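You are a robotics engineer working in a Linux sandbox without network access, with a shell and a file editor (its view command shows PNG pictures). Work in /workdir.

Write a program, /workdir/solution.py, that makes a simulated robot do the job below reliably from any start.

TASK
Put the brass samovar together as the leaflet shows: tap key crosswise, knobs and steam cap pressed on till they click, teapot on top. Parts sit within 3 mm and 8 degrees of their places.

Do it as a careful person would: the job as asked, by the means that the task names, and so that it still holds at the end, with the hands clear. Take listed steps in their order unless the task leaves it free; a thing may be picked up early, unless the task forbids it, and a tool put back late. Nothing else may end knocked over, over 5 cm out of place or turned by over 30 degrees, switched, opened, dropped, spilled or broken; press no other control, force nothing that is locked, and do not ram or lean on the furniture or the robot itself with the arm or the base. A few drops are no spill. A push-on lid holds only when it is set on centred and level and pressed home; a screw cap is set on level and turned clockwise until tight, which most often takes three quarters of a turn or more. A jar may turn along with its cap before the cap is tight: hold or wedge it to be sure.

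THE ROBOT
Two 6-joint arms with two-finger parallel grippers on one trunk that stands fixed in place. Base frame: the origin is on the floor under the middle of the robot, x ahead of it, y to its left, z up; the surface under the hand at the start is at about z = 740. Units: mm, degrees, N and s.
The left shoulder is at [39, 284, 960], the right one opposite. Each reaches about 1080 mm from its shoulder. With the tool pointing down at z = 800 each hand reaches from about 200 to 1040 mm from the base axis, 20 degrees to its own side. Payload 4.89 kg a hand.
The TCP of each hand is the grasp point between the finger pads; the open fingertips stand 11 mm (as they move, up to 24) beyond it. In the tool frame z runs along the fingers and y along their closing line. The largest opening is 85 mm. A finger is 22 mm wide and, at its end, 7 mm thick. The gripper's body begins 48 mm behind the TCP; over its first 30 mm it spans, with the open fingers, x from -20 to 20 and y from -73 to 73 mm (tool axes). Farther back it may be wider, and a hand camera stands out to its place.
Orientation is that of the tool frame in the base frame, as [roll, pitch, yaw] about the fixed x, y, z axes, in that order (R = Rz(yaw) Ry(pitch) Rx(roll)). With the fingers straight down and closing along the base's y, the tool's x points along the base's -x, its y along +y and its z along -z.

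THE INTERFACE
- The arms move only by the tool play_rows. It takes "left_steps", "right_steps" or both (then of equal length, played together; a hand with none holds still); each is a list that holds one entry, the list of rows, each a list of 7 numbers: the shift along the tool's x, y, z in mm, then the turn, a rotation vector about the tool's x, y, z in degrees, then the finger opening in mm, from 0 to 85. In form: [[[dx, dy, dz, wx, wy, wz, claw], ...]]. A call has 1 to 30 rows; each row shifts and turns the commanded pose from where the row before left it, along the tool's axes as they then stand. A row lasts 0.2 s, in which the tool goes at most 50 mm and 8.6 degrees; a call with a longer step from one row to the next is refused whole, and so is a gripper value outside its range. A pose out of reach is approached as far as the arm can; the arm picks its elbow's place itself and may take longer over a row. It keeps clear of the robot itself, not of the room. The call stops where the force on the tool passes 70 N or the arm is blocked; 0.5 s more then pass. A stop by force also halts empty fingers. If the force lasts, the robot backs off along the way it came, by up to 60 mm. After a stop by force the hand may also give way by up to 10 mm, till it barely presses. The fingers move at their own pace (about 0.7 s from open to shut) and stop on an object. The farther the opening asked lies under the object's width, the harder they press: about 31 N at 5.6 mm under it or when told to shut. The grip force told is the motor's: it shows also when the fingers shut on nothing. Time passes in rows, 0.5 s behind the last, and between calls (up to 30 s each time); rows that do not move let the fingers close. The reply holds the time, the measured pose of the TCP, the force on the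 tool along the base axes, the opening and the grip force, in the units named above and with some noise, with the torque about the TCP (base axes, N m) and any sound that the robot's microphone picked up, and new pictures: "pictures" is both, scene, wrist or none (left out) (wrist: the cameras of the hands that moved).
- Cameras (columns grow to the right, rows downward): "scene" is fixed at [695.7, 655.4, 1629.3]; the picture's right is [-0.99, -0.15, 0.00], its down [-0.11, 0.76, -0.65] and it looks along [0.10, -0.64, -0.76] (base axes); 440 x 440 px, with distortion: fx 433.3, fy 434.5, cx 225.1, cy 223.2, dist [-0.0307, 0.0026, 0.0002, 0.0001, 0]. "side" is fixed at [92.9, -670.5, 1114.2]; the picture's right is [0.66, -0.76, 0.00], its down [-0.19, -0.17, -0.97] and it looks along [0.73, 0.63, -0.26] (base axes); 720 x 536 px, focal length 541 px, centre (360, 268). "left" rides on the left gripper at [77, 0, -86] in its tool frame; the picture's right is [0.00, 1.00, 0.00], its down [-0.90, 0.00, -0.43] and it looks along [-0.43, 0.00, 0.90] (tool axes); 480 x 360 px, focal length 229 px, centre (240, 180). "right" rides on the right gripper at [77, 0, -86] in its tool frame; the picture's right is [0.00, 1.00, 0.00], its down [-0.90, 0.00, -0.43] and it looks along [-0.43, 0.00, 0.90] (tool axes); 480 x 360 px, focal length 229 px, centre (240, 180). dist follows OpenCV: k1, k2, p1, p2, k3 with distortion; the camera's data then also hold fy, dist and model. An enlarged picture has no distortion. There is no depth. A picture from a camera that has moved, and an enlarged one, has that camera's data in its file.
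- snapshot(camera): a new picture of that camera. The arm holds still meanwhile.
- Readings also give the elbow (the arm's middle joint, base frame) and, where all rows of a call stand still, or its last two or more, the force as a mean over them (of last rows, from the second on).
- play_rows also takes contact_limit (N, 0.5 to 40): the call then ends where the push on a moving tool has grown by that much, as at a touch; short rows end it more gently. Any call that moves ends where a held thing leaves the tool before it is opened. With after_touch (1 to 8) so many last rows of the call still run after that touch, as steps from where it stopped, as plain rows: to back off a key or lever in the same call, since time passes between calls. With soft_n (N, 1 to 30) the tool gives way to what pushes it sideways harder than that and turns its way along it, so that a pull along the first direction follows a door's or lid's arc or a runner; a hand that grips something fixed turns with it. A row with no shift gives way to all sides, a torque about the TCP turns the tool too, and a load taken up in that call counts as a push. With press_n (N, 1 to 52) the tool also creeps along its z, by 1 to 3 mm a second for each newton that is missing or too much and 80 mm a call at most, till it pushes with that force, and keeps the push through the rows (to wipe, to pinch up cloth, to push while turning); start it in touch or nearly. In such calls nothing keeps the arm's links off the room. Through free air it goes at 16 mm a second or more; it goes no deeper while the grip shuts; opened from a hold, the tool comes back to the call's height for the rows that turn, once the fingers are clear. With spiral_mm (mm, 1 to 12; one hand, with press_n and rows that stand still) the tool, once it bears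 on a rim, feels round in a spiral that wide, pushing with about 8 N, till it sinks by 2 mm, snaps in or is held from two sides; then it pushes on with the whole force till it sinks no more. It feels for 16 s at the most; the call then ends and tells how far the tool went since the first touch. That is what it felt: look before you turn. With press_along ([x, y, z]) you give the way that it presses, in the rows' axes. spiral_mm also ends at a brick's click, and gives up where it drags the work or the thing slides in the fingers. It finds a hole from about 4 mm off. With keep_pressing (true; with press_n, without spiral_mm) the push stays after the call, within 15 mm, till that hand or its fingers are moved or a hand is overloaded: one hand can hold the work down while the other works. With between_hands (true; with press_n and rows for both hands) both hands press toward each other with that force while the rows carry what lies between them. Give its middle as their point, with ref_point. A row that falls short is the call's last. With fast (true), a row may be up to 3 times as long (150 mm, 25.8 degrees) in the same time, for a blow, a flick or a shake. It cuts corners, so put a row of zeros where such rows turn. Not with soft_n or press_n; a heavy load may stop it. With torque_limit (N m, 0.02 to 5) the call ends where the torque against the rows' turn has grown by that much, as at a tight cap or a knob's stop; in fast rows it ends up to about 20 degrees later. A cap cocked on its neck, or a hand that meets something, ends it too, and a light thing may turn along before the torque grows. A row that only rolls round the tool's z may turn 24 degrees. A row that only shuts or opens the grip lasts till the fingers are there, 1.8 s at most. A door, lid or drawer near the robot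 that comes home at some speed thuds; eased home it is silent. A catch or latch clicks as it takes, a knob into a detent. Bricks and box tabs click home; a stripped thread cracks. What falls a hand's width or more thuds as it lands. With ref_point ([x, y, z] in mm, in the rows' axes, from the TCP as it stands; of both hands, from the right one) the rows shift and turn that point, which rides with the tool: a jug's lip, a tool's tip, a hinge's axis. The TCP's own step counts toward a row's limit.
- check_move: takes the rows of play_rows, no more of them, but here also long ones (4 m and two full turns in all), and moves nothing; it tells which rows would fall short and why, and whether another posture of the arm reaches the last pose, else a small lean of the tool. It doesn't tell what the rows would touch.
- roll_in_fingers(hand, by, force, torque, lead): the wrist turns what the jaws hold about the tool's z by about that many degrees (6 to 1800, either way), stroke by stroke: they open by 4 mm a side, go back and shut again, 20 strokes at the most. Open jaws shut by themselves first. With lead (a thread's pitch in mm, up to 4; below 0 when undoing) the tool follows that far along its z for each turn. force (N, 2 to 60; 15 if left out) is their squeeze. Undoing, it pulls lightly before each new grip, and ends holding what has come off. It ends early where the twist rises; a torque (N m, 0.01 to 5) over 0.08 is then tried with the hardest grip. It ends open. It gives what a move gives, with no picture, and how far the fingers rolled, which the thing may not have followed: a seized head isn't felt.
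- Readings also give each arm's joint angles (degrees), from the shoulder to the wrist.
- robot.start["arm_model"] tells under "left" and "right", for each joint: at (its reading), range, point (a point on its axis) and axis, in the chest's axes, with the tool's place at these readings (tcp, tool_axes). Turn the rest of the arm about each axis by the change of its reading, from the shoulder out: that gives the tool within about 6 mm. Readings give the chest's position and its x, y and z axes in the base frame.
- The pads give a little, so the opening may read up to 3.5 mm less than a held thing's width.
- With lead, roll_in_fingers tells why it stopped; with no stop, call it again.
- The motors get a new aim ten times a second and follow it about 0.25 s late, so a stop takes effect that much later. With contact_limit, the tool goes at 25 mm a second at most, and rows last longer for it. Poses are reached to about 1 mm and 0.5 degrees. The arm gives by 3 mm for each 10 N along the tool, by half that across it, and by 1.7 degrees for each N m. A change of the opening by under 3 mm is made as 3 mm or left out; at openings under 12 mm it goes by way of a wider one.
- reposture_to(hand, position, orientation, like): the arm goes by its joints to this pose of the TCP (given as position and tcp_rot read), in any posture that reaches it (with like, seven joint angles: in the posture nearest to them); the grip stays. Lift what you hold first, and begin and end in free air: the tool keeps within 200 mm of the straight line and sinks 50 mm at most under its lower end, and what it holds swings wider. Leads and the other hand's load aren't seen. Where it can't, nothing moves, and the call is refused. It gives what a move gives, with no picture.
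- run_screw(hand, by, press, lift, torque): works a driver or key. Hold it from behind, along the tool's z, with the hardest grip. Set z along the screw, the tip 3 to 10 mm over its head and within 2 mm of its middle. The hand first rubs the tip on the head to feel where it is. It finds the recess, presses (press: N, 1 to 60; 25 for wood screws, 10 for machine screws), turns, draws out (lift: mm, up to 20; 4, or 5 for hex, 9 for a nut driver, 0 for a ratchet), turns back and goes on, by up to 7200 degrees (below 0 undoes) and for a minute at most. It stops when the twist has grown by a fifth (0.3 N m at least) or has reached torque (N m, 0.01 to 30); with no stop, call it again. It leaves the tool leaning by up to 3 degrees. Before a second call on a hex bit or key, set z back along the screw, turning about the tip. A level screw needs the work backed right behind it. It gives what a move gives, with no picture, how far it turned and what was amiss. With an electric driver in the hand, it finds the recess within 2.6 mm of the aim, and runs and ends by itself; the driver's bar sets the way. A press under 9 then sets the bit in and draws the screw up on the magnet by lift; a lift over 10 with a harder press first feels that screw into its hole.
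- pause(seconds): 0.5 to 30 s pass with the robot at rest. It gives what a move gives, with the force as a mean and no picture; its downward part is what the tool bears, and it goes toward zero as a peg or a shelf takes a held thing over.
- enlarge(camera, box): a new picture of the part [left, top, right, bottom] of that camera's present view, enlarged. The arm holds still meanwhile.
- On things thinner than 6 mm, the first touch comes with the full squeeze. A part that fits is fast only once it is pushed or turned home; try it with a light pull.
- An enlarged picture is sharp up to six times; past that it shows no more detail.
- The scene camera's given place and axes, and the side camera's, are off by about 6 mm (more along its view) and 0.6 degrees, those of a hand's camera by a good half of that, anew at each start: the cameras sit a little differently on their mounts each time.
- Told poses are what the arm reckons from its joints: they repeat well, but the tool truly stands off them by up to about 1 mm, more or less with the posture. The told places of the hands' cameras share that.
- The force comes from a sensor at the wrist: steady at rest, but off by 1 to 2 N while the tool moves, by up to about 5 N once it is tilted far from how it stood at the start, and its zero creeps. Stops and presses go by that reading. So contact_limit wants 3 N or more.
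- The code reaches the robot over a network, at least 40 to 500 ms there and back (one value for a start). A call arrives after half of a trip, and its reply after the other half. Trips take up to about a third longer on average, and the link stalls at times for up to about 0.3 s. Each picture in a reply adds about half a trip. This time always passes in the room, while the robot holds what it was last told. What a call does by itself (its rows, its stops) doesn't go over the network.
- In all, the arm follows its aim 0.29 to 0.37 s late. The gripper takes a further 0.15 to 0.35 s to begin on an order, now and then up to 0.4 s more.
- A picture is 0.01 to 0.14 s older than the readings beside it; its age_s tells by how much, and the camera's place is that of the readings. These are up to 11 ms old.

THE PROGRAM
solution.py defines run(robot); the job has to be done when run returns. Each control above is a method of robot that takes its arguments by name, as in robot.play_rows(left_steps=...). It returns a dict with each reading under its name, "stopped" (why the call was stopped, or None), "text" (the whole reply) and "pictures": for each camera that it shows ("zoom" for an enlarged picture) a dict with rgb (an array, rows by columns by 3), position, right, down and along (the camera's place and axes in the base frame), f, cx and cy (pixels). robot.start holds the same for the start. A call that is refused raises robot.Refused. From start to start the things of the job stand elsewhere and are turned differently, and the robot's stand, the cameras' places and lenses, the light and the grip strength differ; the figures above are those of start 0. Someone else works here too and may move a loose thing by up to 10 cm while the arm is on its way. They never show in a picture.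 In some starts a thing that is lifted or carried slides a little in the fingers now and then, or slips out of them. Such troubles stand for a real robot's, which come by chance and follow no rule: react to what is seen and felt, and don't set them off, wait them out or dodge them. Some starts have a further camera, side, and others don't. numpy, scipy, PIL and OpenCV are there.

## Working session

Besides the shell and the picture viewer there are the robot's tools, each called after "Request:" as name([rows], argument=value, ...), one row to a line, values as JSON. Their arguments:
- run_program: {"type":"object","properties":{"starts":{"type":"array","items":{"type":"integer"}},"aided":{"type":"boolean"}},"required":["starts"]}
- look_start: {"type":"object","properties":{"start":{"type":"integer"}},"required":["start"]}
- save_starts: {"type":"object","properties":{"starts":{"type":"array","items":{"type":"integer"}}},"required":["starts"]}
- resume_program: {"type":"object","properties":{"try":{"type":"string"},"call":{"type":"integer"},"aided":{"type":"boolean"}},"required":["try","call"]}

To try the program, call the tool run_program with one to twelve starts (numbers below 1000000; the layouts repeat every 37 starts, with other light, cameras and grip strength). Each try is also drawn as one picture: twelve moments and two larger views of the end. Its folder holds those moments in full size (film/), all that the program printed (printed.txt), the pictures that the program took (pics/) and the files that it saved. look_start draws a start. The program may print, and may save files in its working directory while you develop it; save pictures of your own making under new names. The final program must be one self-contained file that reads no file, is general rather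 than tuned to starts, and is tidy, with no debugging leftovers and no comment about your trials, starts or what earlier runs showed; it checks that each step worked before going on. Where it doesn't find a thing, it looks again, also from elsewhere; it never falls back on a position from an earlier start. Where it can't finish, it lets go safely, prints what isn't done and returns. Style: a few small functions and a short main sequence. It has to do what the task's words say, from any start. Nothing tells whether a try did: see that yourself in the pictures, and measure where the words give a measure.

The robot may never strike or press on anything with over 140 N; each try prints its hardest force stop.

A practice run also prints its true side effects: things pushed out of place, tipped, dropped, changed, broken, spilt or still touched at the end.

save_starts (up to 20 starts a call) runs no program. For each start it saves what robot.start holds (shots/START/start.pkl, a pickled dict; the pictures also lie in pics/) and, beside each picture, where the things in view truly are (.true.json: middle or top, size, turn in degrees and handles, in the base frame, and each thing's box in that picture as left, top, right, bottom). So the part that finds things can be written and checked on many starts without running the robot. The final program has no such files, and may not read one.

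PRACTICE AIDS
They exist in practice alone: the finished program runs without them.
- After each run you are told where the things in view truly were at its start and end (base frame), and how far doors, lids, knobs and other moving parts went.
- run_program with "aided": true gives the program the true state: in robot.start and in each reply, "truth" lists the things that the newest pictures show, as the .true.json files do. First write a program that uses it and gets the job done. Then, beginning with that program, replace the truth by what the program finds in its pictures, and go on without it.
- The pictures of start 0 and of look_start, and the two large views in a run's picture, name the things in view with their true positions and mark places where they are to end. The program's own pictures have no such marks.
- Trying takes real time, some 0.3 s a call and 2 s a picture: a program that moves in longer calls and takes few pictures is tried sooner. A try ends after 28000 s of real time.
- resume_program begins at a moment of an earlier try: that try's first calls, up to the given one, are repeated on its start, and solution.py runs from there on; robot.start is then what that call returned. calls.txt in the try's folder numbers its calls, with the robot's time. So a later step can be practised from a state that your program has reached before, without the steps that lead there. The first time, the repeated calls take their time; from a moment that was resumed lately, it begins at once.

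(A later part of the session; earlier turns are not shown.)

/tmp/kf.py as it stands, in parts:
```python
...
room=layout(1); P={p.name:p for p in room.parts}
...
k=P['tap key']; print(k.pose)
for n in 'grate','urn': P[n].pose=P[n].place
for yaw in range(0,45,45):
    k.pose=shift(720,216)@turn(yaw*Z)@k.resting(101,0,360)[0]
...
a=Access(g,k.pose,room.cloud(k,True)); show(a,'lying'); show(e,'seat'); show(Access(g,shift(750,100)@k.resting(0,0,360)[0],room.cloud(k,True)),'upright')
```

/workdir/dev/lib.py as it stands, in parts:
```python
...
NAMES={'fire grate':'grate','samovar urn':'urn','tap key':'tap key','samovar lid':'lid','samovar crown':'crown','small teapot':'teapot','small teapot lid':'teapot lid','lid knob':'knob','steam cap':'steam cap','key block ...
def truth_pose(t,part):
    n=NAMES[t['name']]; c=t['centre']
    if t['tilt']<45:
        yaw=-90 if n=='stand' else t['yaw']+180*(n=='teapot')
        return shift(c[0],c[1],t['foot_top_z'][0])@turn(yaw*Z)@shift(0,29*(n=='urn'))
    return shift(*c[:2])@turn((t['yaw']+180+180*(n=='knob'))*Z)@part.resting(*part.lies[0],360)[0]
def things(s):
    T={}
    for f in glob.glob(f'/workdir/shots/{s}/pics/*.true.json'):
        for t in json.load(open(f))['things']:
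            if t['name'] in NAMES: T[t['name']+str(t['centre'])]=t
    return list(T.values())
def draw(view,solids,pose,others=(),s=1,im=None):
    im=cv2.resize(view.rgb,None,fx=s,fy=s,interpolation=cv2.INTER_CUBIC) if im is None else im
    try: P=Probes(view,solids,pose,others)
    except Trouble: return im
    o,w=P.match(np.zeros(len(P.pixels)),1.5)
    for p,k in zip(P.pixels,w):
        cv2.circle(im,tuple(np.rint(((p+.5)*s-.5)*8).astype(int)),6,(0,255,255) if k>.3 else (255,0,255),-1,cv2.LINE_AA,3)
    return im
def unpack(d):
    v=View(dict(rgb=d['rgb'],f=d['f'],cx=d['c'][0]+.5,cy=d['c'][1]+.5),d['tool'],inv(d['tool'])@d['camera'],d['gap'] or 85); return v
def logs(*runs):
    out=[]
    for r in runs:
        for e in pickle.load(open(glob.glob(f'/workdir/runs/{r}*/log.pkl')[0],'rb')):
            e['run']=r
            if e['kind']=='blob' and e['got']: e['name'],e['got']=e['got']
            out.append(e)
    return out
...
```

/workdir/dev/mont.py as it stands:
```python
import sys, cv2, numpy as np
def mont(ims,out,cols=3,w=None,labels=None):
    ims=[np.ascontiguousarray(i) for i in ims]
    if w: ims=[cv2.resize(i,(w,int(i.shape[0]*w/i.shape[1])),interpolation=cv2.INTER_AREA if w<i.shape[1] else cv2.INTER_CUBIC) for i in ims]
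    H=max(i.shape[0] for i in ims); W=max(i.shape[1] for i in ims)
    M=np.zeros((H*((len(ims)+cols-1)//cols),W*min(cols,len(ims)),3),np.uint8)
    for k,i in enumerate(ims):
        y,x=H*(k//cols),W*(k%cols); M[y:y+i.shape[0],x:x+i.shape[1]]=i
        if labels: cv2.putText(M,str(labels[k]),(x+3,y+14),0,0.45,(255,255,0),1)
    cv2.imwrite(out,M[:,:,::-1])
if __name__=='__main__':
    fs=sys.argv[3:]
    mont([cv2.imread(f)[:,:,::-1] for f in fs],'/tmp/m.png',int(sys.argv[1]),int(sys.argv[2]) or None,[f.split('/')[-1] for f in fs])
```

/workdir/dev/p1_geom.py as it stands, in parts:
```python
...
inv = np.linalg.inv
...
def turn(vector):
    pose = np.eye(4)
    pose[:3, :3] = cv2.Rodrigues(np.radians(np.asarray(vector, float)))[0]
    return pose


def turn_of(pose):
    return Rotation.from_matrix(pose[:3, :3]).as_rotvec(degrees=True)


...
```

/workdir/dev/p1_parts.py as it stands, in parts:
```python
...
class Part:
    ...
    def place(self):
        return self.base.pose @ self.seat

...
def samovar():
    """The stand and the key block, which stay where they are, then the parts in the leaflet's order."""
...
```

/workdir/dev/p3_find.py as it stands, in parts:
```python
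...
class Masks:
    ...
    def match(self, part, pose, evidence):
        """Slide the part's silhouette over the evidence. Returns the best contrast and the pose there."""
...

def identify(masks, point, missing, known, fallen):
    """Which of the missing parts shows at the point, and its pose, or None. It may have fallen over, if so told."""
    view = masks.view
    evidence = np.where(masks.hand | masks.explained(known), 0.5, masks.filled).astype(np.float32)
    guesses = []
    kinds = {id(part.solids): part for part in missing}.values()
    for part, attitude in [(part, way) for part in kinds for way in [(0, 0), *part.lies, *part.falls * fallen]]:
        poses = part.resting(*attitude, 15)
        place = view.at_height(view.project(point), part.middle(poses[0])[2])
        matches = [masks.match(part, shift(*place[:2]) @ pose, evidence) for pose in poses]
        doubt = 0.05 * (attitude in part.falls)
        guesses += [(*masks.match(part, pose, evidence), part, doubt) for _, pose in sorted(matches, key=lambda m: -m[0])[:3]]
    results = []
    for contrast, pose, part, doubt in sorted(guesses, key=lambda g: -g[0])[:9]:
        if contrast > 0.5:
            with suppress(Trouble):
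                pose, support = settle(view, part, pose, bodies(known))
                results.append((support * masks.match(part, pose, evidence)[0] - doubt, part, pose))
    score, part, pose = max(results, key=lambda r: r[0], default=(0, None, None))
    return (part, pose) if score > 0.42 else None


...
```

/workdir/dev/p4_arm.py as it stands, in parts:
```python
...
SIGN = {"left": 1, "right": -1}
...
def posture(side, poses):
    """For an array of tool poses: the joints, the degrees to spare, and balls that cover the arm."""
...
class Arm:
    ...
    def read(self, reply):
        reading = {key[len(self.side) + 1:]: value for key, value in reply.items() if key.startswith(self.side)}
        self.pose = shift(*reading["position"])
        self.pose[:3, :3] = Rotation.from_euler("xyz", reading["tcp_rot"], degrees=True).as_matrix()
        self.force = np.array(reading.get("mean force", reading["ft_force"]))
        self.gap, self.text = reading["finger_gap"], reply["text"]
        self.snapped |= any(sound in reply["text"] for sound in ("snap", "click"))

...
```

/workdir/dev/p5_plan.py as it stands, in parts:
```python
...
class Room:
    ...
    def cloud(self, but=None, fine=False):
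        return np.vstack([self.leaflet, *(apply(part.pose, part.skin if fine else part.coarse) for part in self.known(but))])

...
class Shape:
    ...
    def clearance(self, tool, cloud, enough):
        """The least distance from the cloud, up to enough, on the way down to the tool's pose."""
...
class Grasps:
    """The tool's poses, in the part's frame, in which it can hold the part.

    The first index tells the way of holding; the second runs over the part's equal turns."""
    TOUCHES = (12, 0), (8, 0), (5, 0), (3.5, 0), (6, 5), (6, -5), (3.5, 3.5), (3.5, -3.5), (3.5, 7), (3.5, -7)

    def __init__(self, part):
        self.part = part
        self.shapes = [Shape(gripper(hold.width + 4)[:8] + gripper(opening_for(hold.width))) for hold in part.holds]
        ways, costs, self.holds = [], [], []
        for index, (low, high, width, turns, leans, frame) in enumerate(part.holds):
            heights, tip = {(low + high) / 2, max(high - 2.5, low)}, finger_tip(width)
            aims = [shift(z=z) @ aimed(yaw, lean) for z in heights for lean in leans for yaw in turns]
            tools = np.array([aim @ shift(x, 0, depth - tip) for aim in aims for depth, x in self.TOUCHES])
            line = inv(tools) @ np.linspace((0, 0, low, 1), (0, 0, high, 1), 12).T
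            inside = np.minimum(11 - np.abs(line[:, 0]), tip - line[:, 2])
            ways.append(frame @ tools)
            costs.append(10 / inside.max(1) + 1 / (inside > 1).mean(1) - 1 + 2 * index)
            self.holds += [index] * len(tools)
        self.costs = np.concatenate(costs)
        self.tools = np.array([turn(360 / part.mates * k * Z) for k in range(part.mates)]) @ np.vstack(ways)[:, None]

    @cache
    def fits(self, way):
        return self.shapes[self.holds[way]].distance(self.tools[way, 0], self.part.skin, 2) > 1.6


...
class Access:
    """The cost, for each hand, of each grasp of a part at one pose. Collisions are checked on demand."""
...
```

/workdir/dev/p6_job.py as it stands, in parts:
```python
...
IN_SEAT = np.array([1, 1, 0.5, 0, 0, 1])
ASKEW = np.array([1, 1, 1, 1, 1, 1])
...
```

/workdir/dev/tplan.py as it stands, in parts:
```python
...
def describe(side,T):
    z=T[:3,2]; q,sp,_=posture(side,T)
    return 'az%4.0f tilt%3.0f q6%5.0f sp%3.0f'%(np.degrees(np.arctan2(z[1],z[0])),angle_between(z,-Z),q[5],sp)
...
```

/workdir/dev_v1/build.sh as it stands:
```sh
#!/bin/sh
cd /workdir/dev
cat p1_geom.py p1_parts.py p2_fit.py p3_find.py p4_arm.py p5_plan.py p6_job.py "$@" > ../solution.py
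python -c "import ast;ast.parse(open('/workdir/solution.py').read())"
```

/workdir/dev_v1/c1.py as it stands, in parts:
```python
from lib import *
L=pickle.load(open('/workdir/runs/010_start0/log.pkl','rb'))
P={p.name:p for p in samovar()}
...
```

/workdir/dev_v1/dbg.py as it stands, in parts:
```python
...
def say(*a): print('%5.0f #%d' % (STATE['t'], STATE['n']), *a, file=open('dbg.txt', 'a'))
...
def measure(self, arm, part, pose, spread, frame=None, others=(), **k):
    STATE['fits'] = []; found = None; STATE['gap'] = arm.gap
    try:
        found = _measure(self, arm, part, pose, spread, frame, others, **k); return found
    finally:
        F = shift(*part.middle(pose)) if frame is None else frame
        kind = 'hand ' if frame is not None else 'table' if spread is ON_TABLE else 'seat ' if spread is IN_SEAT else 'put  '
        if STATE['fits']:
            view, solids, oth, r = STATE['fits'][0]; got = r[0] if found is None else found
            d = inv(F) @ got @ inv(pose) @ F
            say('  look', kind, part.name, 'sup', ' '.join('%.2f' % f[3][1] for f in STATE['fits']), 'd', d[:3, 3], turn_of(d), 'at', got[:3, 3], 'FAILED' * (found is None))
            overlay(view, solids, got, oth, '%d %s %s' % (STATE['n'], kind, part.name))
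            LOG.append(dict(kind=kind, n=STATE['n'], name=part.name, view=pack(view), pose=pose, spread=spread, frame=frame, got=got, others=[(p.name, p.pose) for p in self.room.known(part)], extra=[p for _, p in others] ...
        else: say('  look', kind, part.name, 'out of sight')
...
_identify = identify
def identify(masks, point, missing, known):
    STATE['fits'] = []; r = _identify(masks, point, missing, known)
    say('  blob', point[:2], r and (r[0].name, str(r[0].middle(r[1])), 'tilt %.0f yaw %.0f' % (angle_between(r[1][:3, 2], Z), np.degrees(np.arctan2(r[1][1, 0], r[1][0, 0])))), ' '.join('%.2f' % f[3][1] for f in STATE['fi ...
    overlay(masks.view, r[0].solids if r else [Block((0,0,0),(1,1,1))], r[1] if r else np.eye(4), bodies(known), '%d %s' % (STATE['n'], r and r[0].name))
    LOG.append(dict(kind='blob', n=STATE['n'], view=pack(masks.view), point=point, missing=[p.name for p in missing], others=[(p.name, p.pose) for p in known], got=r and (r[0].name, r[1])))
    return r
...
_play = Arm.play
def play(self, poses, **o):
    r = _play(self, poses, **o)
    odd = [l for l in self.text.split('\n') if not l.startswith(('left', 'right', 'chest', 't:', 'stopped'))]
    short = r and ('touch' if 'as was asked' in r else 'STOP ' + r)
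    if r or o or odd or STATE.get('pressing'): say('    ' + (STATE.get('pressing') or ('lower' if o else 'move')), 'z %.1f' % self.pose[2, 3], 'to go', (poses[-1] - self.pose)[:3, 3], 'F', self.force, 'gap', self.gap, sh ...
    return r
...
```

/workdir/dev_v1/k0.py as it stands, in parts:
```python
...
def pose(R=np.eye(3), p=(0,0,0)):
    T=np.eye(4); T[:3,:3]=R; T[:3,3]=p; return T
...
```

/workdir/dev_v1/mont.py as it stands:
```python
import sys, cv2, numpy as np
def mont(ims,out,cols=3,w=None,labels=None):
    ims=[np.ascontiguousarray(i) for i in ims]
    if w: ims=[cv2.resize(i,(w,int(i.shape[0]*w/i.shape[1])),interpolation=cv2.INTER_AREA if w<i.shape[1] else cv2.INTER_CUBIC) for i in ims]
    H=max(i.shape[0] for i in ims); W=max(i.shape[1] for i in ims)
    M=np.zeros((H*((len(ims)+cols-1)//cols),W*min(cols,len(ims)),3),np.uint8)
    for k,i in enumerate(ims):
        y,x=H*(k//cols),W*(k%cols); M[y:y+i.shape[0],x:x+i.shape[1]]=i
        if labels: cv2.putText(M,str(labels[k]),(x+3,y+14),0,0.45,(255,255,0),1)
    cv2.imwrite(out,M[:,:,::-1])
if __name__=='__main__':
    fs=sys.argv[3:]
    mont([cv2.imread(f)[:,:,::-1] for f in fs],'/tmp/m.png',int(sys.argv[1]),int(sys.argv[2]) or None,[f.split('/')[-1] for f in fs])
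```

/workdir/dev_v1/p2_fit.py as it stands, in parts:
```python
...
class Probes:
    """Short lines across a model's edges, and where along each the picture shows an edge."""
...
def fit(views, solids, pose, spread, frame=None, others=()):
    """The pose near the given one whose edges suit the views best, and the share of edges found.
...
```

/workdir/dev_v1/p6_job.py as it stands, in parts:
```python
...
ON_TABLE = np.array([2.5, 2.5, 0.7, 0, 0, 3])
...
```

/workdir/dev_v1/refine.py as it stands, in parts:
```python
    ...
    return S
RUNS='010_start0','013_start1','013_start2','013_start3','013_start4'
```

```bash
cd /workdir/dev && cat >> /tmp/kf.py <<'E'
e=Access(g,k.place,room.cloud(k,True),3.5)
c=g.costs+a.costs.min(-1)+e.costs.min(-1)
for h,w in zip(*np.nonzero(np.isfinite(c))):
    side=list(SIGN)[h]; T=k.place@g.tools[w,e.costs[h,w].argmin()]; S=k.pose@g.tools[w,a.costs[h,w].argmin()]
    print(side,w,c[h,w],describe(side,S),g.shapes[0].clearance(S,a.near,9),cdist(posture(side,S)[2],a.cloud).min(),'|',describe(side,T),g.shapes[0].clearance(T,e.near,9),cdist(posture(side,T)[2],e.cloud).min())
E
OMP_NUM_THREADS=1 python /tmp/kf.py | tail -8; grep -i "key" ../runs/013_start1/dbg.txt | cut -c1-150
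```

```text
 [ -1.    0.    0.  -50. ]
 [  0.    0.    1.  821.3]
 [  0.    0.    0.    1. ]]
1069 1.7319327917965976
inf
lying [(0, -100), (0, -90), (0, -80), (0, 80), (0, 90), (0, 100), (0, 110), (0, 120)]
seat [(0, -80), (0, -70), (0, -60), (0, -50), (0, -40), (0, -30), (0, -20), (0, -10), (0, 0), (0, 10), (0, 20), (0, 30), (0, 40), (0, 50), (0, 60), (0, 70), (1, -60), (1, -50), (1, -40), (1, -30), (1, -20), (1, -10), (1, 0), (1, 10), (1, 20), (1, 30), (1, 40), (1, 50), (1, 60)]
upright [(0, -60), (0, -50), (0, -40), (0, -30), (0, -20), (0, -10), (0, 0), (0, 10), (0, 20), (0, 30), (0, 40), (0, 50), (0, 60), (1, -60), (1, -50), (1, -40), (1, -30), (1, -20), (1, -10), (1, 0), (1, 10), (1, 20), (1, 30), (1, 40), (1, 50), (1, 60)]
   13 #9   blob [798.3 236.7] ('key block', '[795.5 240.6 753. ]', 'tilt 0 yaw -94') 0.92 0.14 0.14 0.13 0.42 0.52
   13 #15   blob [710.5 216.6] ('tap key', '[720.  215.8 747.7]', 'tilt 100 yaw -90') 0.55 0.31 0.34 0.33
  199 #111 PLAN tap key right w 35 SEAT az0 tilt30 q6 -143 sp30 -> az0 tilt70 q6 9 sp41 0.1s
  212 #114   look table tap key sup 0.50 0.50 d [-0.  -0.7 -0.7] [-0.  -0.  -0.8] at [747.  215.1 751.8] 
  229 #121   look hand  tap key sup 0.53 0.53 d [ 0.7 -0.5 -0.3] [-1.7  1.  -0.3] at [780.1 -49.5 857.7] 
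  240 #127   look put   tap key sup 0.61 0.67 d [ 2.1 -0.3 -1.1] [-0.   0.6  1.5] at [781.6 -51.8 820.5] 
```

```bash
cd /workdir/dev && sed -i 's/(3.5, 7), (3.5, -7)$/(3.5, 7), (3.5, -7), (2.8, 8), (2.8, -8)/' p5_plan.py && grep -n TOUCHES p5_plan.py | head -1 && sed -i 's/range(0,45,45)/range(0,360,45)/; /^print(len(room.free/,$d' /tmp/kf.py && OMP_NUM_THREADS=1 python /tmp/kf.py | tail -8
python - <<'E'
def sub(f,a,b):
    s=open(f).read(); assert s.count(a)==1,(f,a,s.count(a)); open(f,'w').write(s.replace(a,b))
sub('dbg.py',"kind = 'hand ' if frame is not None else 'table' if spread is ON_TABLE else 'seat ' if spread is IN_SEAT else 'put  '","kind = 'seat ' if spread is IN_SEAT else 'put  ' if spread is ASKEW else 'table' if spread[0] == 2.5 else 'hand '")
sub('dbg.py',"def identify(masks, point, missing, known):","def identify(masks, point, missing, known, fallen):")
sub('dbg.py',"_identify(masks, point, missing, known)","_identify(masks, point, missing, known, fallen)")
sub('dbg.py',"""    r = _play(self, poses, **o)
""","""    try: r = _play(self, poses, **o)
    except Trouble: say('    SLIP at', self.pose[:3, 3], self.text.split('stopped')[-1][:30], [l for l in self.text.split('\\n') if 'heard' in l]); raise
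""")
E
./build.sh dbg.py; (OMP_NUM_THREADS=1 python tplan.py 2 3 4 5 6 7 8 9 10 > /tmp/tpA.txt &  OMP_NUM_THREADS=1 python tplan.py 11 12 13 14 15 16 17 18 19 > /tmp/tpB.txt; wait); cat /tmp/tpA.txt /tmp/tpB.txt | cut -c1-95 | grep -v "seat w"
```

```text
146:    TOUCHES = (12, 0), (8, 0), (5, 0), (3.5, 0), (6, 5), (6, -5), (3.5, 3.5), (3.5, -3.5), (3.5, 7), (3.5, -7), (2.8, 8), (2.8, -8)
0 [-0.98 -0.   -0.19] 5.540561846324376 ('right', 35, array([779.7, -50. , 821.3]), np.float64(1.0), 'az   0 tilt 41 q6 -145 sp 28', 'az   0 tilt 60 q6   13 sp 52') 0.1
45 [-0.69 -0.69 -0.19] 5.535045555659703 ('left', 35, array([779.7, -50. , 821.3]), np.float64(1.0), 'az  45 tilt 41 q6 -123 sp 37', 'az   0 tilt 60 q6   18 sp 45') 0.0
90 [ 0.   -0.98 -0.19] 5.526264360972814 ('right', 35, array([779.7, -50. , 821.3]), np.float64(1.0), 'az  90 tilt 41 q6  122 sp 39', 'az   0 tilt 60 q6   13 sp 52') 0.0
135 [ 0.69 -0.69 -0.19] 5.519391945430211 ('left', 35, array([779.7, -50. , 821.3]), np.float64(1.0), 'az 135 tilt 31 q6  -29 sp 47', 'az  -0 tilt 70 q6   13 sp 42') 0.1
180 [ 0.98 -0.   -0.19] 5.518288782664708 ('left', 35, array([779.7, -50. , 821.3]), np.float64(1.0), 'az-180 tilt 31 q6    4 sp 46', 'az  -0 tilt 70 q6   13 sp 42') 0.0
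225 [ 0.69  0.69 -0.19] 5.523568085261754 ('left', 35, array([779.7, -50. , 821.3]), np.float64(1.0), 'az-135 tilt 31 q6   39 sp 54', 'az  -0 tilt 70 q6   13 sp 42') 0.1
270 [ 0.    0.98 -0.19] 5.532302311488561 ('left', 35, array([779.7, -50. , 821.3]), np.float64(1.0), 'az -90 tilt 31 q6   83 sp 44', 'az  -0 tilt 70 q6   13 sp 42') 0.1
315 [-0.69  0.69 -0.19] 5.539411476680211 ('left', 35, array([779.7, -50. , 821.3]), np.float64(1.0), 'az -45 tilt 51 q6  139 sp 33', 'az   0 tilt 50 q6   21 sp 49') 0.0
2 [870. -50.]
  steam cap  right ASIDE w17 d 3.5 e  0 | az  23 tilt 10 q6  -16 sp 33 | az 120 tilt 10 q6 -109
  steam cap  right REST w17 d 0.5 e -5 | az -60 tilt 60 q6  -83 sp 13 | az  50 tilt 30 q6  -23 
3 [870.   0.]
  lid        right ASIDE w57 d 3.5 e  3 | az  54 tilt 20 q6  -39 sp 49 | az 110 tilt 20 q6 -134
  steam cap  right LIE  w17 d 3.5 e -0 | az 113 tilt 10 q6   74 sp 49 | az 120 tilt 10 q6   46 
  steam cap  right REST w17 d 0.5 e -5 | az 120 tilt 60 q6   21 sp 44 | az  30 tilt 30 q6  -28 
4 [820. 100.]
  right knob left  LIE  w22 d 4.8 e  6 | az  53 tilt 30 q6   83 sp 42 | az-120 tilt 30 q6  -99 
  steam cap  left  REST w17 d 0.5 e -5 | az   4 tilt 60 q6 -153 sp 20 | az  40 tilt 30 q6   39 
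5 [870.   0.]
  tap key    right ASIDE w35 d12.0 e -0 | az   0 tilt  0 q6   54 sp 52 | az   0 tilt  0 q6 -108
  steam cap  right LIE  w26 d 3.5 e  7 | az  10 tilt 10 q6   -2 sp 22 | az-120 tilt  0 q6  120 
  steam cap  right REST w17 d 0.5 e -5 | az 150 tilt 60 q6   12 sp 32 | az  60 tilt 30 q6  -33 
6 [820.   0.]
  left knob  left  ASIDE w22 d 6.0 e  2 | az -14 tilt  0 q6  -92 sp 43 | az  90 tilt  0 q6    5
  steam cap  right ASIDE w17 d 5.0 e -0 | az-122 tilt  0 q6   53 sp 55 | az  30 tilt  0 q6 -104
  steam cap  right LIE  w17 d 5.0 e  3 | az  30 tilt  0 q6 -104 sp 62 | az-120 tilt  0 q6   41 
  steam cap  right REST w17 d 0.5 e -5 | az 150 tilt 60 q6   17 sp 36 | az -30 tilt 30 q6   35 
7 [820.   0.]
  tap key    left  ASIDE w 4 d 4.5 e  4 | az  -4 tilt 30 q6   11 sp 20 | az  30 tilt 30 q6   38
  steam cap  left  LIE  w17 d 5.0 e  3 | az -48 tilt  0 q6   55 sp 52 | az -30 tilt  0 q6   55 
  steam cap  left  REST w17 d 0.5 e -5 | az-120 tilt 60 q6   24 sp 40 | az  30 tilt 30 q6   37 
8 [820.  50.]
  tap key    left  ASIDE w35 d12.0 e  0 | az   0 tilt  0 q6  -26 sp 49 | az   0 tilt  0 q6   92
  steam cap  right LIE  w17 d 5.0 e  3 | az -41 tilt  0 q6  -32 sp 58 | az-120 tilt  0 q6   44 
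  steam cap  right REST w17 d 0.5 e -5 | az 150 tilt 60 q6   18 sp 33 | az  70 tilt 30 q6  -37 
9 [820.   0.]
  tap key    right ASIDE w35 d12.0 e  0 | az  55 tilt 30 q6  144 sp 24 | az 150 tilt 30 q6   25
  steam cap  right REST w17 d 0.5 e -5 | az 137 tilt 60 q6   27 sp 37 | az -30 tilt 30 q6   33 
10 [820.   0.]
  tap key    right ASIDE w35 d12.0 e -0 | az  -5 tilt 20 q6   22 sp 26 | az 120 tilt 20 q6 -115
  left knob  right ASIDE w22 d 6.0 e  3 | az-158 tilt  0 q6  -92 sp 58 | az  90 tilt  0 q6   -4
  steam cap  right REST w17 d 0.5 e -5 | az -68 tilt 60 q6  -94 sp 13 | az  70 tilt 30 q6  -40 
11 [870.   0.]
  lid        right REST w57 d 3.5 e  4 | az  89 tilt 30 q6  -85 sp 45 | az -60 tilt 30 q6   52 
  steam cap  right REST w17 d 0.5 e -5 | az  21 tilt 60 q6  148 sp 22 | az -20 tilt 30 q6   28 
12 [870.   0.]
  tap key    left  ASIDE w35 d12.0 e -0 | az   0 tilt  0 q6   26 sp 43 | az   0 tilt  0 q6  -15
  steam cap  right REST w17 d 0.5 e -5 | az  53 tilt 60 q6  145 sp 28 | az  70 tilt 30 q6  -41 
13 [820.   0.]
  steam cap  right ASIDE w17 d 5.0 e -3 | az 128 tilt  0 q6  -23 sp 51 | az 180 tilt  0 q6  -88
  tap key    left  REST w 4 d 3.8 e  3 | az -49 tilt 20 q6  -32 sp 58 | az -30 tilt 20 q6    3 
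  steam cap  right LIE  w17 d 5.0 e -0 | az 180 tilt  0 q6   92 sp 62 | az-150 tilt  0 q6   62 
  steam cap  right REST w17 d 0.5 e -5 | az 120 tilt 60 q6   29 sp 35 | az  70 tilt 30 q6  -41 
14 [870.   0.]
  steam cap  right LIE  w17 d 5.0 e  3 | az -52 tilt  0 q6  -23 sp 56 | az-120 tilt  0 q6   43 
  steam cap  right REST w17 d 0.5 e -5 | az 150 tilt 60 q6   18 sp 35 | az  60 tilt 30 q6  -33 
15 [870.   0.]
  left knob  right LIE  w22 d 4.8 e  6 | az  51 tilt 30 q6  -35 sp 54 | az 120 tilt 30 q6 -122 
  steam cap  right LIE  w17 d 5.0 e  3 | az -99 tilt  0 q6   14 sp 55 | az-120 tilt  0 q6   43 
  steam cap  right REST w17 d 0.5 e -5 | az 150 tilt 60 q6   18 sp 35 | az -30 tilt 30 q6   33 
16 [870. 100.]
  right knob right ASIDE w22 d 2.6 e  6 | az  70 tilt 20 q6  126 sp 28 | az 150 tilt 20 q6   28
  steam cap  left  REST w17 d 0.5 e -5 | az   2 tilt 60 q6 -152 sp 21 | az -60 tilt 30 q6  -36 
17 [820. -50.]
  left knob  left  ASIDE w22 d 4.7 e  6 | az -30 tilt 30 q6  -12 sp 13 | az  30 tilt 30 q6   36
  steam cap  right REST w17 d 0.5 e -5 | az -49 tilt 60 q6 -131 sp 20 | az -30 tilt 30 q6   33 
18 [820.   0.]
  steam cap  right LIE  w26 d 3.5 e  7 | az  -2 tilt 20 q6    4 sp 37 | az-120 tilt  0 q6  129 
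  steam cap  right REST w17 d 0.5 e -5 | az 150 tilt 60 q6   16 sp 36 | az  30 tilt 30 q6  -28 
19 [870.   0.]
  left knob  left  ASIDE w22 d 4.4 e  2 | az -24 tilt 20 q6  -12 sp 36 | az -90 tilt 20 q6  -73
  steam cap  right LIE  w17 d 4.1 e  3 | az  33 tilt 10 q6  -32 sp 35 | az -60 tilt 10 q6   64 
  steam cap  right REST w17 d 0.5 e -5 | az 120 tilt 60 q6   27 sp 37 | az  60 tilt 30 q6  -33 
  teapot     right REST w48 d 3.5 e -7 | az  24 tilt 10 q6  -37 sp 35 | az-100 tilt 10 q6  111 
```

Request:
run_program(starts=[5,6,7,15])

```text
start 5: the program ran to its end; ended at 353 s after 163 calls; force stops 0; side effects: none; picture: runs/021_start5/film.png
truly, at the start (base frame, mm): fire grate middle [734.0, 396.0, 755.0], turned 36.0 degrees; samovar urn middle [917.0, 248.0, 824.0], turned -78.0 degrees; tap key middle [745.0, -21.0, 768.0], turned 56.0 degrees; samovar lid middle [922.0, -354.0, 753.0], turned -161.0 degrees; samovar crown middle [814.0, -170.0, 756.0], turned 172.0 degrees; small teapot middle [748.0, -442.0, 773.0], turned 153.0 degrees; small teapot lid middle [735.0, 260.0, 755.0], turned -166.0 degrees; lid knob middle [697.0, -238.0, 751.0], turned -132.0 degrees; lid knob middle [661.0, -90.0, 751.0], turned 171.0 degrees; steam cap middle [959.0, -152.0, 748.0], turned 100.0 degrees; key block middle [705.0, 180.0, 753.0], turned -90.0 degrees
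truly, at the end (base frame, mm): fire grate middle [870.0, -51.0, 785.0], turned -105.0 degrees; samovar urn middle [898.0, -51.0, 865.0], turned 90.0 degrees; tap key middle [765.0, -35.0, 748.0], turned 128.0 degrees; samovar lid middle [922.0, -354.0, 753.0], turned -161.0 degrees; samovar crown middle [814.0, -170.0, 756.0], turned 172.0 degrees; small teapot middle [748.0, -442.0, 773.0], turned 153.0 degrees; small teapot lid middle [735.0, 260.0, 755.0], turned -166.0 degrees; lid knob middle [697.0, -238.0, 751.0], turned -132.0 degrees; lid knob middle [661.0, -90.0, 751.0], turned 171.0 degrees; steam cap middle [690.0, -166.0, 749.0], turned -150.0 degrees
Stopped, because gave up on the tap key: no hand can bring the tap key to its place. Not in place: tap key, lid, left knob, right knob, steam cap, crown, teapot, teapot lid.

start 6: the program ran to its end; ended at 351 s after 202 calls; force stops 0; side effects: none; picture: runs/021_start6/film.png
truly, at the start (base frame, mm): fire grate middle [959.0, 85.0, 755.0], turned -93.0 degrees; samovar urn middle [937.0, 312.0, 824.0], turned -137.0 degrees; tap key middle [657.0, 342.0, 768.0], turned 29.0 degrees; samovar lid middle [767.0, -161.0, 753.0], turned 87.0 degrees; samovar crown middle [673.0, -299.0, 756.0], turned 45.0 degrees; small teapot middle [819.0, -412.0, 773.0], turned 64.0 degrees; small teapot lid middle [722.0, 120.0, 755.0], turned -28.0 degrees; lid knob middle [639.0, -149.0, 751.0], turned 162.0 degrees; lid knob middle [848.0, 110.0, 751.0], turned -104.0 degrees; steam cap middle [713.0, -32.0, 748.0], turned -32.0 degrees; key block middle [655.0, 230.0, 753.0], turned -90.0 degrees; samovar stand middle [820.0, 0.0, 767.0], turned -90.0 degrees
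truly, at the end (base frame, mm): fire grate middle [820.0, 0.0, 785.0], turned -104.0 degrees; samovar urn middle [849.0, -1.0, 865.0], turned 90.0 degrees; tap key middle [731.0, -8.0, 753.0], turned -89.0 degrees; samovar lid middle [767.0, -161.0, 753.0], turned 87.0 degrees; samovar crown middle [673.0, -299.0, 756.0], turned 45.0 degrees; small teapot middle [819.0, -412.0, 773.0], turned 64.0 degrees; small teapot lid middle [722.0, 120.0, 755.0], turned -28.0 degrees; lid knob middle [639.0, -149.0, 751.0], turned 162.0 degrees; lid knob middle [761.0, 217.0, 751.0], turned -90.0 degrees; steam cap middle [781.0, -299.0, 749.0], turned 0.0 degrees
Stopped, because gave up on the tap key: no hand can bring the tap key to its place. Not in place: tap key, lid, left knob, right knob, steam cap, crown, teapot, teapot lid.

start 7: the program ran to its end; ended at 437 s after 211 calls; force stops 0; side effects: none; picture: runs/021_start7/film.png
truly, at the start (base frame, mm): fire grate middle [676.0, -41.0, 755.0], turned 172.0 degrees; samovar urn middle [919.0, 334.0, 824.0], turned -34.0 degrees; tap key middle [991.0, 22.0, 768.0], turned 176.0 degrees; samovar lid middle [861.0, -203.0, 753.0], turned -81.0 degrees; samovar crown middle [711.0, -260.0, 756.0], turned -82.0 degrees; small teapot middle [857.0, -352.0, 773.0], turned 21.0 degrees; small teapot lid middle [705.0, 56.0, 755.0], turned -68.0 degrees; lid knob middle [622.0, -158.0, 751.0], turned -24.0 degrees; lid knob middle [705.0, -365.0, 751.0], turned -117.0 degrees; steam cap middle [646.0, 145.0, 748.0], turned 42.0 degrees; key block middle [655.0, 230.0, 753.0], turned -90.0 degrees; samovar stand middle [820.0, 0.0, 767.0], turned -90.0 degrees
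truly, at the end (base frame, mm): fire grate middle [820.0, 0.0, 785.0], turned 42.0 degrees; samovar urn middle [848.0, 1.0, 865.0], turned 90.0 degrees; tap key middle [775.0, 69.0, 748.0], turned 136.0 degrees; samovar lid middle [861.0, -203.0, 753.0], turned -81.0 degrees; samovar crown middle [711.0, -260.0, 756.0], turned -82.0 degrees; small teapot middle [857.0, -352.0, 773.0], turned 21.0 degrees; small teapot lid middle [699.0, 67.0, 755.0], turned -64.0 degrees; lid knob middle [622.0, -158.0, 751.0], turned -24.0 degrees; lid knob middle [705.0, -365.0, 751.0], turned -117.0 degrees; steam cap middle [646.0, 145.0, 748.0], turned 42.0 degrees
Stopped, because gave up on the tap key: the tap key is not where it should be. Not in place: tap key, lid, left knob, right knob, steam cap, crown, teapot, teapot lid.

start 15: the program ran to its end; ended at 648 s after 336 calls; force stops 0; side effects: none; picture: runs/021_start15/film.png
truly, at the start (base frame, mm): fire grate middle [712.0, -155.0, 755.0], turned -16.0 degrees; samovar urn middle [1095.0, 129.0, 824.0], turned 177.0 degrees; tap key middle [891.0, 110.0, 768.0], turned 6.0 degrees; samovar lid middle [966.0, -241.0, 753.0], turned 178.0 degrees; samovar crown middle [756.0, -420.0, 756.0], turned -79.0 degrees; small teapot middle [955.0, -430.0, 773.0], turned 108.0 degrees; small teapot lid middle [690.0, 32.0, 755.0], turned 113.0 degrees; lid knob middle [775.0, -48.0, 751.0], turned -129.0 degrees; lid knob middle [721.0, -56.0, 751.0], turned -94.0 degrees; steam cap middle [789.0, -224.0, 748.0], turned -9.0 degrees; key block middle [705.0, 130.0, 753.0], turned -90.0 degrees
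truly, at the end (base frame, mm): fire grate middle [870.0, -99.0, 785.0], turned -56.0 degrees; samovar urn middle [841.0, -99.0, 865.0], turned -90.0 degrees; tap key middle [780.0, -99.0, 848.0], turned 90.0 degrees; samovar lid middle [871.0, -100.0, 918.0], turned -90.0 degrees; samovar crown middle [870.0, -99.0, 951.0], turned 32.0 degrees; small teapot middle [872.0, -100.0, 986.0], turned 72.0 degrees; small teapot lid middle [871.0, -100.0, 1027.0], turned 61.0 degrees; lid knob middle [871.0, -52.0, 931.0], turned 93.0 degrees; lid knob middle [870.0, -148.0, 931.0], turned -130.0 degrees; steam cap middle [919.0, -100.0, 928.0], turned -18.0 degrees
```

```bash
cd /workdir/runs && grep -v "None $" 021_start6/dbg.txt | grep -v '  press \|  feel_down ' | cut -c1-170 | head -64; grep "teapot \|crown" 021_start15/dbg.txt | cut -c1-170
```

```text
   16 #7 SCAN left [ 689.9  340.  1089.4] missing 12
   16 #9   blob [710.1 -29.9] ('steam cap', '[712.1 -31.3 748.4]', 'tilt 90 yaw 58') 0.90 0.71 0.86 0.25 0.28 0.34 0.24 0.15 0.34
   16 #10   blob [818.  -11.2] ('stand', '[819.3  -0.8 767.1]', 'tilt 0 yaw -90') 0.81 0.26 0.31 0.33 0.32 0.33 0.30 0.32 0.26
   16 #11   blob [948.9  91.4] ('grate', '[958.8  84.8 754.7]', 'tilt 0 yaw -90') 0.77 0.22 0.20 0.18
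   16 #12   blob [658.5 227. ] ('key block', '[654.3 229.5 752.7]', 'tilt 0 yaw -90') 0.93 0.51 0.16 0.16 0.16 0.35
   16 #13   blob [716.5 120.8] ('teapot lid', '[721.7 120.1 755.2]', 'tilt 0 yaw -90') 0.85
   16 #14   blob [850.2 112.7] ('right knob', '[847.4 109.5 750.8]', 'tilt 90 yaw 166') 0.77 0.45 0.67 0.21 0.19 0.21 0.19 0.28 0.17
   16 #15   blob [656.  339.2] ('tap key', '[656.2 341.6 767.6]', 'tilt 0 yaw 29') 0.70 0.70 0.69 0.15 0.24 0.30 0.20
   16 #16   blob [1031.  283.] ('urn', '[975.1 269.9 823.7]', 'tilt 0 yaw 43') 0.81 0.80 0.59
   16 #17   blob [924.7 362.3] None 0.41 0.36 0.37
   16 #19   blob [936.6 353.4] None 0.40 0.41 0.36
   16 #22   blob [913.1 370.9] None 0.42 0.32 0.37
   31 #23 SCAN left [ 690.3   90.2 1089.7] missing 4
   31 #25   blob [925.3 385.3] None 0.35 0.32 0.30
   31 #27   blob [ 631.7 -146.8] ('left knob', '[ 638.  -148.5  751. ]', 'tilt 90 yaw 72') 0.78 0.72 0.38 0.22
   31 #29   blob [ 761.9 -160.2] ('lid', '[ 767.2 -161.8  752.7]', 'tilt 0 yaw 87') 0.69 0.74 0.67 0.74 0.67 0.74
   47 #40 SCAN right [ 690.2 -340.2 1089.7] missing 2
   47 #42   blob [ 835.2 -416.7] ('teapot', '[ 819.4 -412.   773.5]', 'tilt 0 yaw 152') 0.69 0.67 0.66
   47 #45   blob [ 676.8 -297.8] ('crown', '[ 674.1 -298.9  756.2]', 'tilt 0 yaw -90') 0.85
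   53 #46 SCAN right [ 690.2  -89.2 1090. ] missing 0
   53 #47 PLAN grate left w 12 SEAT az-20 tilt20 q6 -8 sp34 -> az-30 tilt20 q6 -10 sp51 0.2s
   65 #50   look table grate sup 0.70 0.70 0.70 d [-0.1 -0.2  0.1] [ 0.  0. -0.] at [958.9  85.  739.8] 
   71 #52     lower z 776.3 to go [-0.2 -1.3  1.8] F [0.7 0.5 0.4] gap 26.1  
   79 #56   look hand  grate sup 0.66 0.66 0.65 d [0.2 1.  0.1] [-0.  -0.2  0.5] at [819.   -0.2 812.3] 
   79 #57   look seat  stand sup 0.71 0.71 0.70 d [-0.1  0.3  0.2] [ 0.  0. -0.] at [819.2  -0.5 739.8] 
   87 #59     lower z 806.6 to go [ 0.4  0.2 -8.5] F [0.6 0.1 0.9] gap 11.9 touch 
   91 #62   look put   grate sup 0.64 0.64 0.64 d [ 0.3 -0.3 -0.1] [-0.1 -0.   0. ] at [819.5  -0.8 769.7] 
   91 #62 PLAN left knob left w 21.8 ('rest', array([775.5, 220.2, 750.9]), 0) az-130 tilt0 q6 -92 sp43 -> az90 tilt0 q6 5 sp59 1.3s
   99 #64   look table left knob sup 0.77 0.77 0.77 d [0.2 0.3 0.7] [ 0.2 -0.1  0.2] at [844.1  94.7 751.4] 
  105 #66     lower z 769.6 to go [0.1 1.  0.1] F [ 0.3 -0.   0.2] gap 35.6  
  114 #70   look hand  left knob sup 0.74 0.74 0.74 d [ 0.  -0.5 -0. ] [ 0.5  0.1 -0.1] at [775.4 219.  769.3] 
  118 #72     lower z 769.8 to go [ 0.6  1.  -8.9] F [0.  0.3 1. ] gap 22.1 touch 
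  122 #74 PLAN steam cap right w 16.9 ('rest', array([ 779.8, -287. ,  748.4]), 0) az-29 tilt0 q6 53 sp55 -> az180 tilt0 q6 89 sp58 1.6s
  135 #77   look table steam cap sup 0.85 0.85 0.85 d [-0.3  0.8  0.7] [ 0.2 -0.  -0.1] at [701.9 -24.7 749. ] 
  141 #79     lower z 768.2 to go [ 0.3 -0.5  0.4] F [ 0.2 -0.6  0.4] gap 31.4  
  150 #83   look hand  steam cap sup 0.87 0.88 0.88 d [ 0.1  0.2 -0.2] [-0.3 -0.1  0.2] at [ 780.5 -286.6  767.4] 
  154 #85     lower z 768.4 to go [  0.2  -0.8 -10.2] F [ 0.2 -0.5  0.9] gap 16.8 touch 
  158 #87 PLAN urn left w 44.8 SEAT az43 tilt20 q6 -136 sp37 -> az-90 tilt20 q6 105 sp42 0.3s
  170 #90   look table urn sup 0.73 0.73 0.73 d [-0.3  0.4 -0.1] [0. 0. 0.] at [955.3 290.8 739.7] 
  176 #92     lower z 902.4 to go [ 0.1 -0.2 -0.5] F [ 0.3  0.6 -0.1] gap 59.7  
  189 #97   look hand  urn sup 0.75 0.75 0.75 d [ 0.6  0.1 -0.2] [-0.1 -0.3  0.1] at [819.2  -0.1 817.6] 
  189 #98   look seat  stand out of sight
  196 #100     lower z 943.4 to go [-0.7 -0.5 -7.7] F [ 0.9  0.  -4.1] gap 44.9 touch 
  200 #103   look put   urn sup 0.72 0.73 0.73 d [ 1.  -0.6  0.6] [-0.1 -0.   0.3] at [820.2  -1.1 781.2] 
  200 #103 PLAN tap key left w 35 SEAT az62 tilt0 q6 113 sp44 -> az-159 tilt0 q6 23 sp57 0.1s
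  205 #105   look table tap key sup 0.78 0.78 0.78 d [-0.   0.1  0.4] [ 0.  -0.  -0.1] at [656.  341.4 740.3] 
  212 #107     lower z 788.5 to go [ 1.  -0.8 -2.1] F [ 0.5 -0.2  0.4] gap 49.5  
  222 #111   look hand  tap key sup 0.67 0.73 0.61 d [-0.2  0.2 -0.8] [ 4.7 -0.2 -0.5] at [730.7  -3.9 860.6] 
  222 #112   look seat  urn sup 0.46 0.46 0.46 d [-0.2 -0.3  0.1] [0.  0.  0.2] at [820.1  -1.2 780.7] 
  231 #114     lower z 858.9 to go [ 0.1 -1.1  1.4] F [ 0.2 -0.3 -0.1] gap 34.6  
  235 #117   look put   tap key sup 0.12 0.12 0.12 d [-1.5  1.4 -0.5] [-0.5  0.4  0. ] at [728.1  -0.8 820.5] FAILED
  235 #117 TROUBLE in move : the tap key is not where it should be
  235 #117 PLAN tap key right w 35 SEAT az0 tilt10 q6 23 sp57 -> az0 tilt10 q6 23 sp57 0.1s
  246 #120   look put   tap key sup 0.10 0.11 0.11 d [ 1.9 -0.4  1. ] [0.3 0.7 0.5] at [731.3  -2.2 822. ] FAILED
  246 #120 TROUBLE in move : the tap key is not where it should be
  251 #121 SCAN right [ 690.2 -340.6 1090.6] missing 1
  251 #126   blob [734.3 -13.5] None 0.37
  251 #127   blob [734.3   0.4] None 0.36
  251 #129   blob [734.3  10.9] None 0.38
  251 #135   blob [734.3  21.3] None 0.36
  251 #136   blob [744.9 -11.5] None 0.28
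  262 #137 SCAN right [ 690.7  -90.2 1089.8] missing 1
  277 #154 SCAN left [ 689.6  340.5 1089.8] missing 1
  277 #156   blob [730.9 -19.8] None 0.33 0.21 0.25 0.28
   15 #10   blob [689.6  36.9] ('teapot lid', '[692.1  32.5 755.5]', 'tilt 0 yaw -90') 0.79 0.34
   41 #43   blob [ 763.5 -426.6] ('crown', '[ 756.3 -419.1  756.2]', 'tilt 0 yaw -90') 0.78
  546 #292 PLAN crown right w 74 SEAT az-90 tilt10 q6 82 sp62 -> az20 tilt10 q6 -7 sp39 0.1s
  551 #294   look table crown sup 0.67 0.67 0.67 d [0.9 0.1 0.8] [-0. -0. -0.] at [ 755.7 -419.8  740.6] 
  567 #300   look hand  crown sup 0.68 0.68 0.68 d [ 0.3 -0.2 -0.3] [-0.   0.1  0. ] at [869.7 -98.5 969.7] 
  577 #306   look put   crown sup 0.67 0.67 0.67 d [-0.2  0.5  0.7] [0.1 0.  0. ] at [870.2 -98.5 935.8] 
  577 #306 PLAN teapot right w 47.6 SEAT az45 tilt20 q6 -58 sp45 -> az-0 tilt20 q6 14 sp45 0.2s
  582 #308   look table teapot sup 0.60 0.64 0.64 d [3.6 0.8 0.6] [ 0.  -0.  -4.8] at [ 954.8 -429.8  740.9] 
  599 #314   look hand  teapot sup 0.60 0.61 0.61 d [-0.  -0.6 -0.1] [1.1 0.2 4.3] at [870.5 -98.8 985.3] 
  599 #315   look seat  crown sup 0.62 0.62 0.62 d [-0.1 -0.3  0.3] [ 0. -0. -0.] at [870.1 -98.8 935.3] 
  609 #320   look put   teapot sup 0.62 0.62 0.63 d [ 1.  -0.9  1.3] [-0.   0.3 -0.6] at [870.9 -99.8 954.4] 
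  609 #320 PLAN teapot lid right w 16 SEAT az70 tilt20 q6 -48 sp59 -> az19 tilt20 q6 -7 sp46 0.3s
  614 #322   look table teapot lid sup 0.87 0.87 0.87 d [-0.1  1.6  0.4] [ 0. -0.  0.] at [690.7  33.3 740.4] 
  630 #328   look hand  teapot lid sup 0.73 0.74 0.74 d [-0.3 -0.1 -0.2] [ 0.1 -0.  -0.3] at [ 871.4 -100.3 1037.7] 
  630 #329   look seat  teapot sup 0.58 0.57 0.59 d [0.9 0.2 1. ] [-0.   0.  -1.1] at [871.8 -99.6 953.9] 
  640 #334   look put   teapot lid sup 0.64 0.64 0.64 d [-0.   0.4 -0.8] [ 0.1 -0.1 -0. ] at [ 871.8  -99.2 1012.6] 
```

```bash
cd /workdir/dev && cat > /tmp/tw.py <<'E'
import sys; sys.path.insert(0,'/workdir/dev')
from lib import *
P={p.name:p for p in samovar()}
R=['010_start0','013_start1','013_start2','013_start3','013_start4','021_start5','021_start6','021_start7','021_start15']
def ev(view,part,T,others,blur,base):
    try: l=Probes(view,part.solids[1:],T,[(part.solids[:1],T),*others])
    except OutOfSight: return np.zeros(len(blur)),0
    return np.array([np.sum(l.match(np.zeros(len(l.points)),b(l.scale))[1]-base) for b in blur]),len(l.points)
blur=[lambda s:1.5,lambda s:2.5,lambda s:1.2*s]
for name in 'urn','teapot','lid':
  for r in R:
    s=int(r.split('start')[1]); part=P[name]
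    tr=[truth_pose(t,part) for t in things(s) if NAMES[t['name']]==name][0]
    flip=None; row=[]
    for e in logs(r):
        if e.get('name')!=name or e['kind'].strip() not in('blob','table','put'): continue
        T=e['got']
        if flip is None: flip=T[:2,0]@tr[:2,0]<0
        if flip: T=T@turn(180*Z)
        v=unpack(e['view']); oth=[(P[n].solids,q) for n,q in e['others']]
        a=[ev(v,part,T@turn(y*Z),oth,blur,.4)[0] for y in (-4,0,4)]; b=[ev(v,part,T@turn((180+y)*Z),oth,blur,.4)[0] for y in (-8,-4,0,4,8)]
        row.append('%s %s/%s'%(e['kind'][0],np.max(a,0).round().astype(int),np.max(b,0).round().astype(int)))
    print(name,r[3:],'FLIP' if flip else '',' '.join(row[:4]).replace('  ',' '))
E
OMP_NUM_THREADS=1 python /tmp/tw.py
```

```text
urn _start0  b [85 95 87]/[5 9 6] t [61 65 57]/[58 62 55] p [56 62 50]/[53 58 49]
urn _start1  b [42 49 41]/[11 20 11] t [71 77 73]/[69 76 70] t [58 71 54]/[46 51 44] p [63 76 59]/[48 53 46]
urn _start2  b [ 85 100 88]/[17 25 19] t [55 61 50]/[52 57 49] p [56 61 52]/[55 58 52]
urn _start3  b [74 82 77]/[54 62 57] t [82 95 79]/[47 54 46] p [ 91 103 89]/[48 55 47]
urn _start4  b [ 93 108 98]/[ 8 15 10] t [80 96 75]/[59 64 57]
urn _start5 FLIP b [64 73 71]/[64 72 70] t [73 83 77]/[74 81 77] t [47 52 45]/[39 44 36] p [45 51 43]/[35 41 32]
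urn _start6 FLIP b [108 131 125]/[69 79 76] t [82 91 80]/[41 46 40] p [75 86 73]/[37 44 36]
urn _start7 FLIP b [100 121 117]/[44 52 50] t [ 94 115 99]/[54 64 56] p [ 88 110 93]/[55 66 58]
urn _start15  b [63 84 78]/[17 24 22] t [0 0 0]/[0 0 0] t [41 48 35]/[40 47 34] p [46 50 42]/[44 48 41]
teapot _start0  b [44 48 49]/[-14 -7 -5] t [30 43 48]/[-15 -2  7]
teapot _start1  b [43 46 46]/[-7 1 4]
teapot _start2  b [18 22 20]/[-5 2 -2] t [40 51 55]/[-20 -13 -9] p [43 52 56]/[-19 -12 -6]
teapot _start3  b [22 23 23]/[-5 -1 -3] t [ 2 20 19]/[12 21 20] b [ 5 21 20]/[12 20 20] t [ 3 20 19]/[10 19 19]
teapot _start4 FLIP b [-11 -7 -9]/[-1 1 0]
teapot _start5  b [36 38 38]/[ 5 16 14]
teapot _start6 FLIP b [-32 -30 -30]/[-25 -23 -22]
teapot _start7  b [-12 -7 -10]/[-13 -10 -12]
teapot _start15 FLIP b [-14 -13 -14]/[-8 -5 -8] t [-33 -27 -24]/[-32 -24 -20] p [-24 -16 -12]/[-18 -12 -9]
lid _start0  b [3 6 3]/[-9 -5 -8] t [13 22 24]/[-10 -5 -4] p [21 30 32]/[ 5 13 15]
lid _start1  b [ 7 12 8]/[-7 -4 -6] t [32 38 39]/[3 8 9] p [21 28 31]/[-6 0 2]
lid _start2  b [18 22 19]/[4 6 5] t [18 24 26]/[-5 -1 0] p [15 20 22]/[-6 -3 -2]
lid _start3  b [15 18 15]/[1 5 1] t [14 20 22]/[-2 3 5] t [20 25 27]/[1 3 4] p [ 9 15 18]/[-13 -9 -8]
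lid _start4  b [ 8 12 10]/[-3 -1 -2]
lid _start5  b [ 9 13 10]/[-4 -1 -3]
lid _start6  b [10 15 10]/[-2 4 -3]
lid _start7  b [16 21 18]/[3 6 4]
lid _start15  b [ 8 13 12]/[-8 -4 -6] t [16 24 27]/[ 2 8 10] p [ 9 15 17]/[-12 -8 -7]
```

```bash
cd /workdir/dev && cat > /tmp/tw2.py <<'E'
exec(open('/tmp/tw.py').read().split('blur=[')[0])
blur=[lambda s:2.5,lambda s:1.2*s, lambda s:max(2.5,1.5*s)]
ims=[]
for name in 'teapot',:
  for r in R:
    s=int(r.split('start')[1]); part=P[name]
    tr=[truth_pose(t,part) for t in things(s) if NAMES[t['name']]==name][0]
    row=[]
    for e in logs(r):
        if e.get('name')!=name or e['kind'].strip() not in('blob','table'): continue
        T=e['got']; v=unpack(e['view']); oth=[(P[n].solids,q) for n,q in e['others']]
        T0,_=fit([v],part.solids[:1],T,np.array([2.5,2.5,.7,0,0,0]),None,oth)
        y0=turn_of(inv(T0)@tr)[2]; t=time.time()
        Y=np.arange(0,360,4); S=np.array([ev(v,part,T0@turn((y0+y)*Z),oth,blur,.4)[0] for y in Y])
        best=Y[S.argmax(0)]; far=np.array([S[np.abs((Y-b+180)%360-180)>25,k].max() for k,b in enumerate(best)])
        row.append('%s was %.0f best %s %s/%s'%(e['kind'][0],y0,(best+180)%360-180,S.max(0).round().astype(int),far.round().astype(int)))
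        if r[:3]=='021' or s in(3,4):
            im=draw(v,part.solids,T0@turn((y0+best[0])*Z)); ims.append('/tmp/q%d_%d.png'%(s,len(ims))); cv2.imwrite(ims[-1],im[...,::-1])
    print(name,r[3:],' | '.join(row[:3]).replace('  ',' '))
print(time.time()-t); import os; os.system('python mont.py 4 400 '+' '.join(ims[:2]+ims[-6:]))
E
OMP_NUM_THREADS=1 python /tmp/tw2.py
```

```text
teapot _start0 b was 0 best [0 0 0] [45 46 48]/[-5 -4 -1] | t was 1 best [0 0 0] [47 50 51]/[ 2 9 15]
teapot _start1 b was -0 best [0 0 0] [45 46 46]/[1 4 8]
teapot _start2 b was -1 best [0 0 0] [22 20 22]/[ 1 -3 1] | t was -0 best [0 0 0] [43 51 54]/[-10 -6 -3]
teapot _start3 b was 0 best [0 0 0] [23 22 23]/[-1 -3 -1] | t was 1 best [0 0 0] [35 35 37]/[10 10 15] | b was 1 best [0 0 0] [36 35 37]/[11 10 16]
teapot _start4 b was -172 best [0 0 0] [26 25 26]/[ 1 -1 1]
teapot _start5 b was 0 best [0 0 0] [38 38 38]/[17 15 19]
teapot _start6 b was 92 best [0 0 0] [47 50 52]/[-12 -8 -3]
teapot _start7 b was 48 best [0 0 0] [16 15 16]/[3 0 3]
teapot _start15 b was 153 best [0 0 0] [15 12 15]/[1 0 1] | t was 157 best [0 0 0] [42 47 50]/[-8 -3 1]
0.5047922134399414
```

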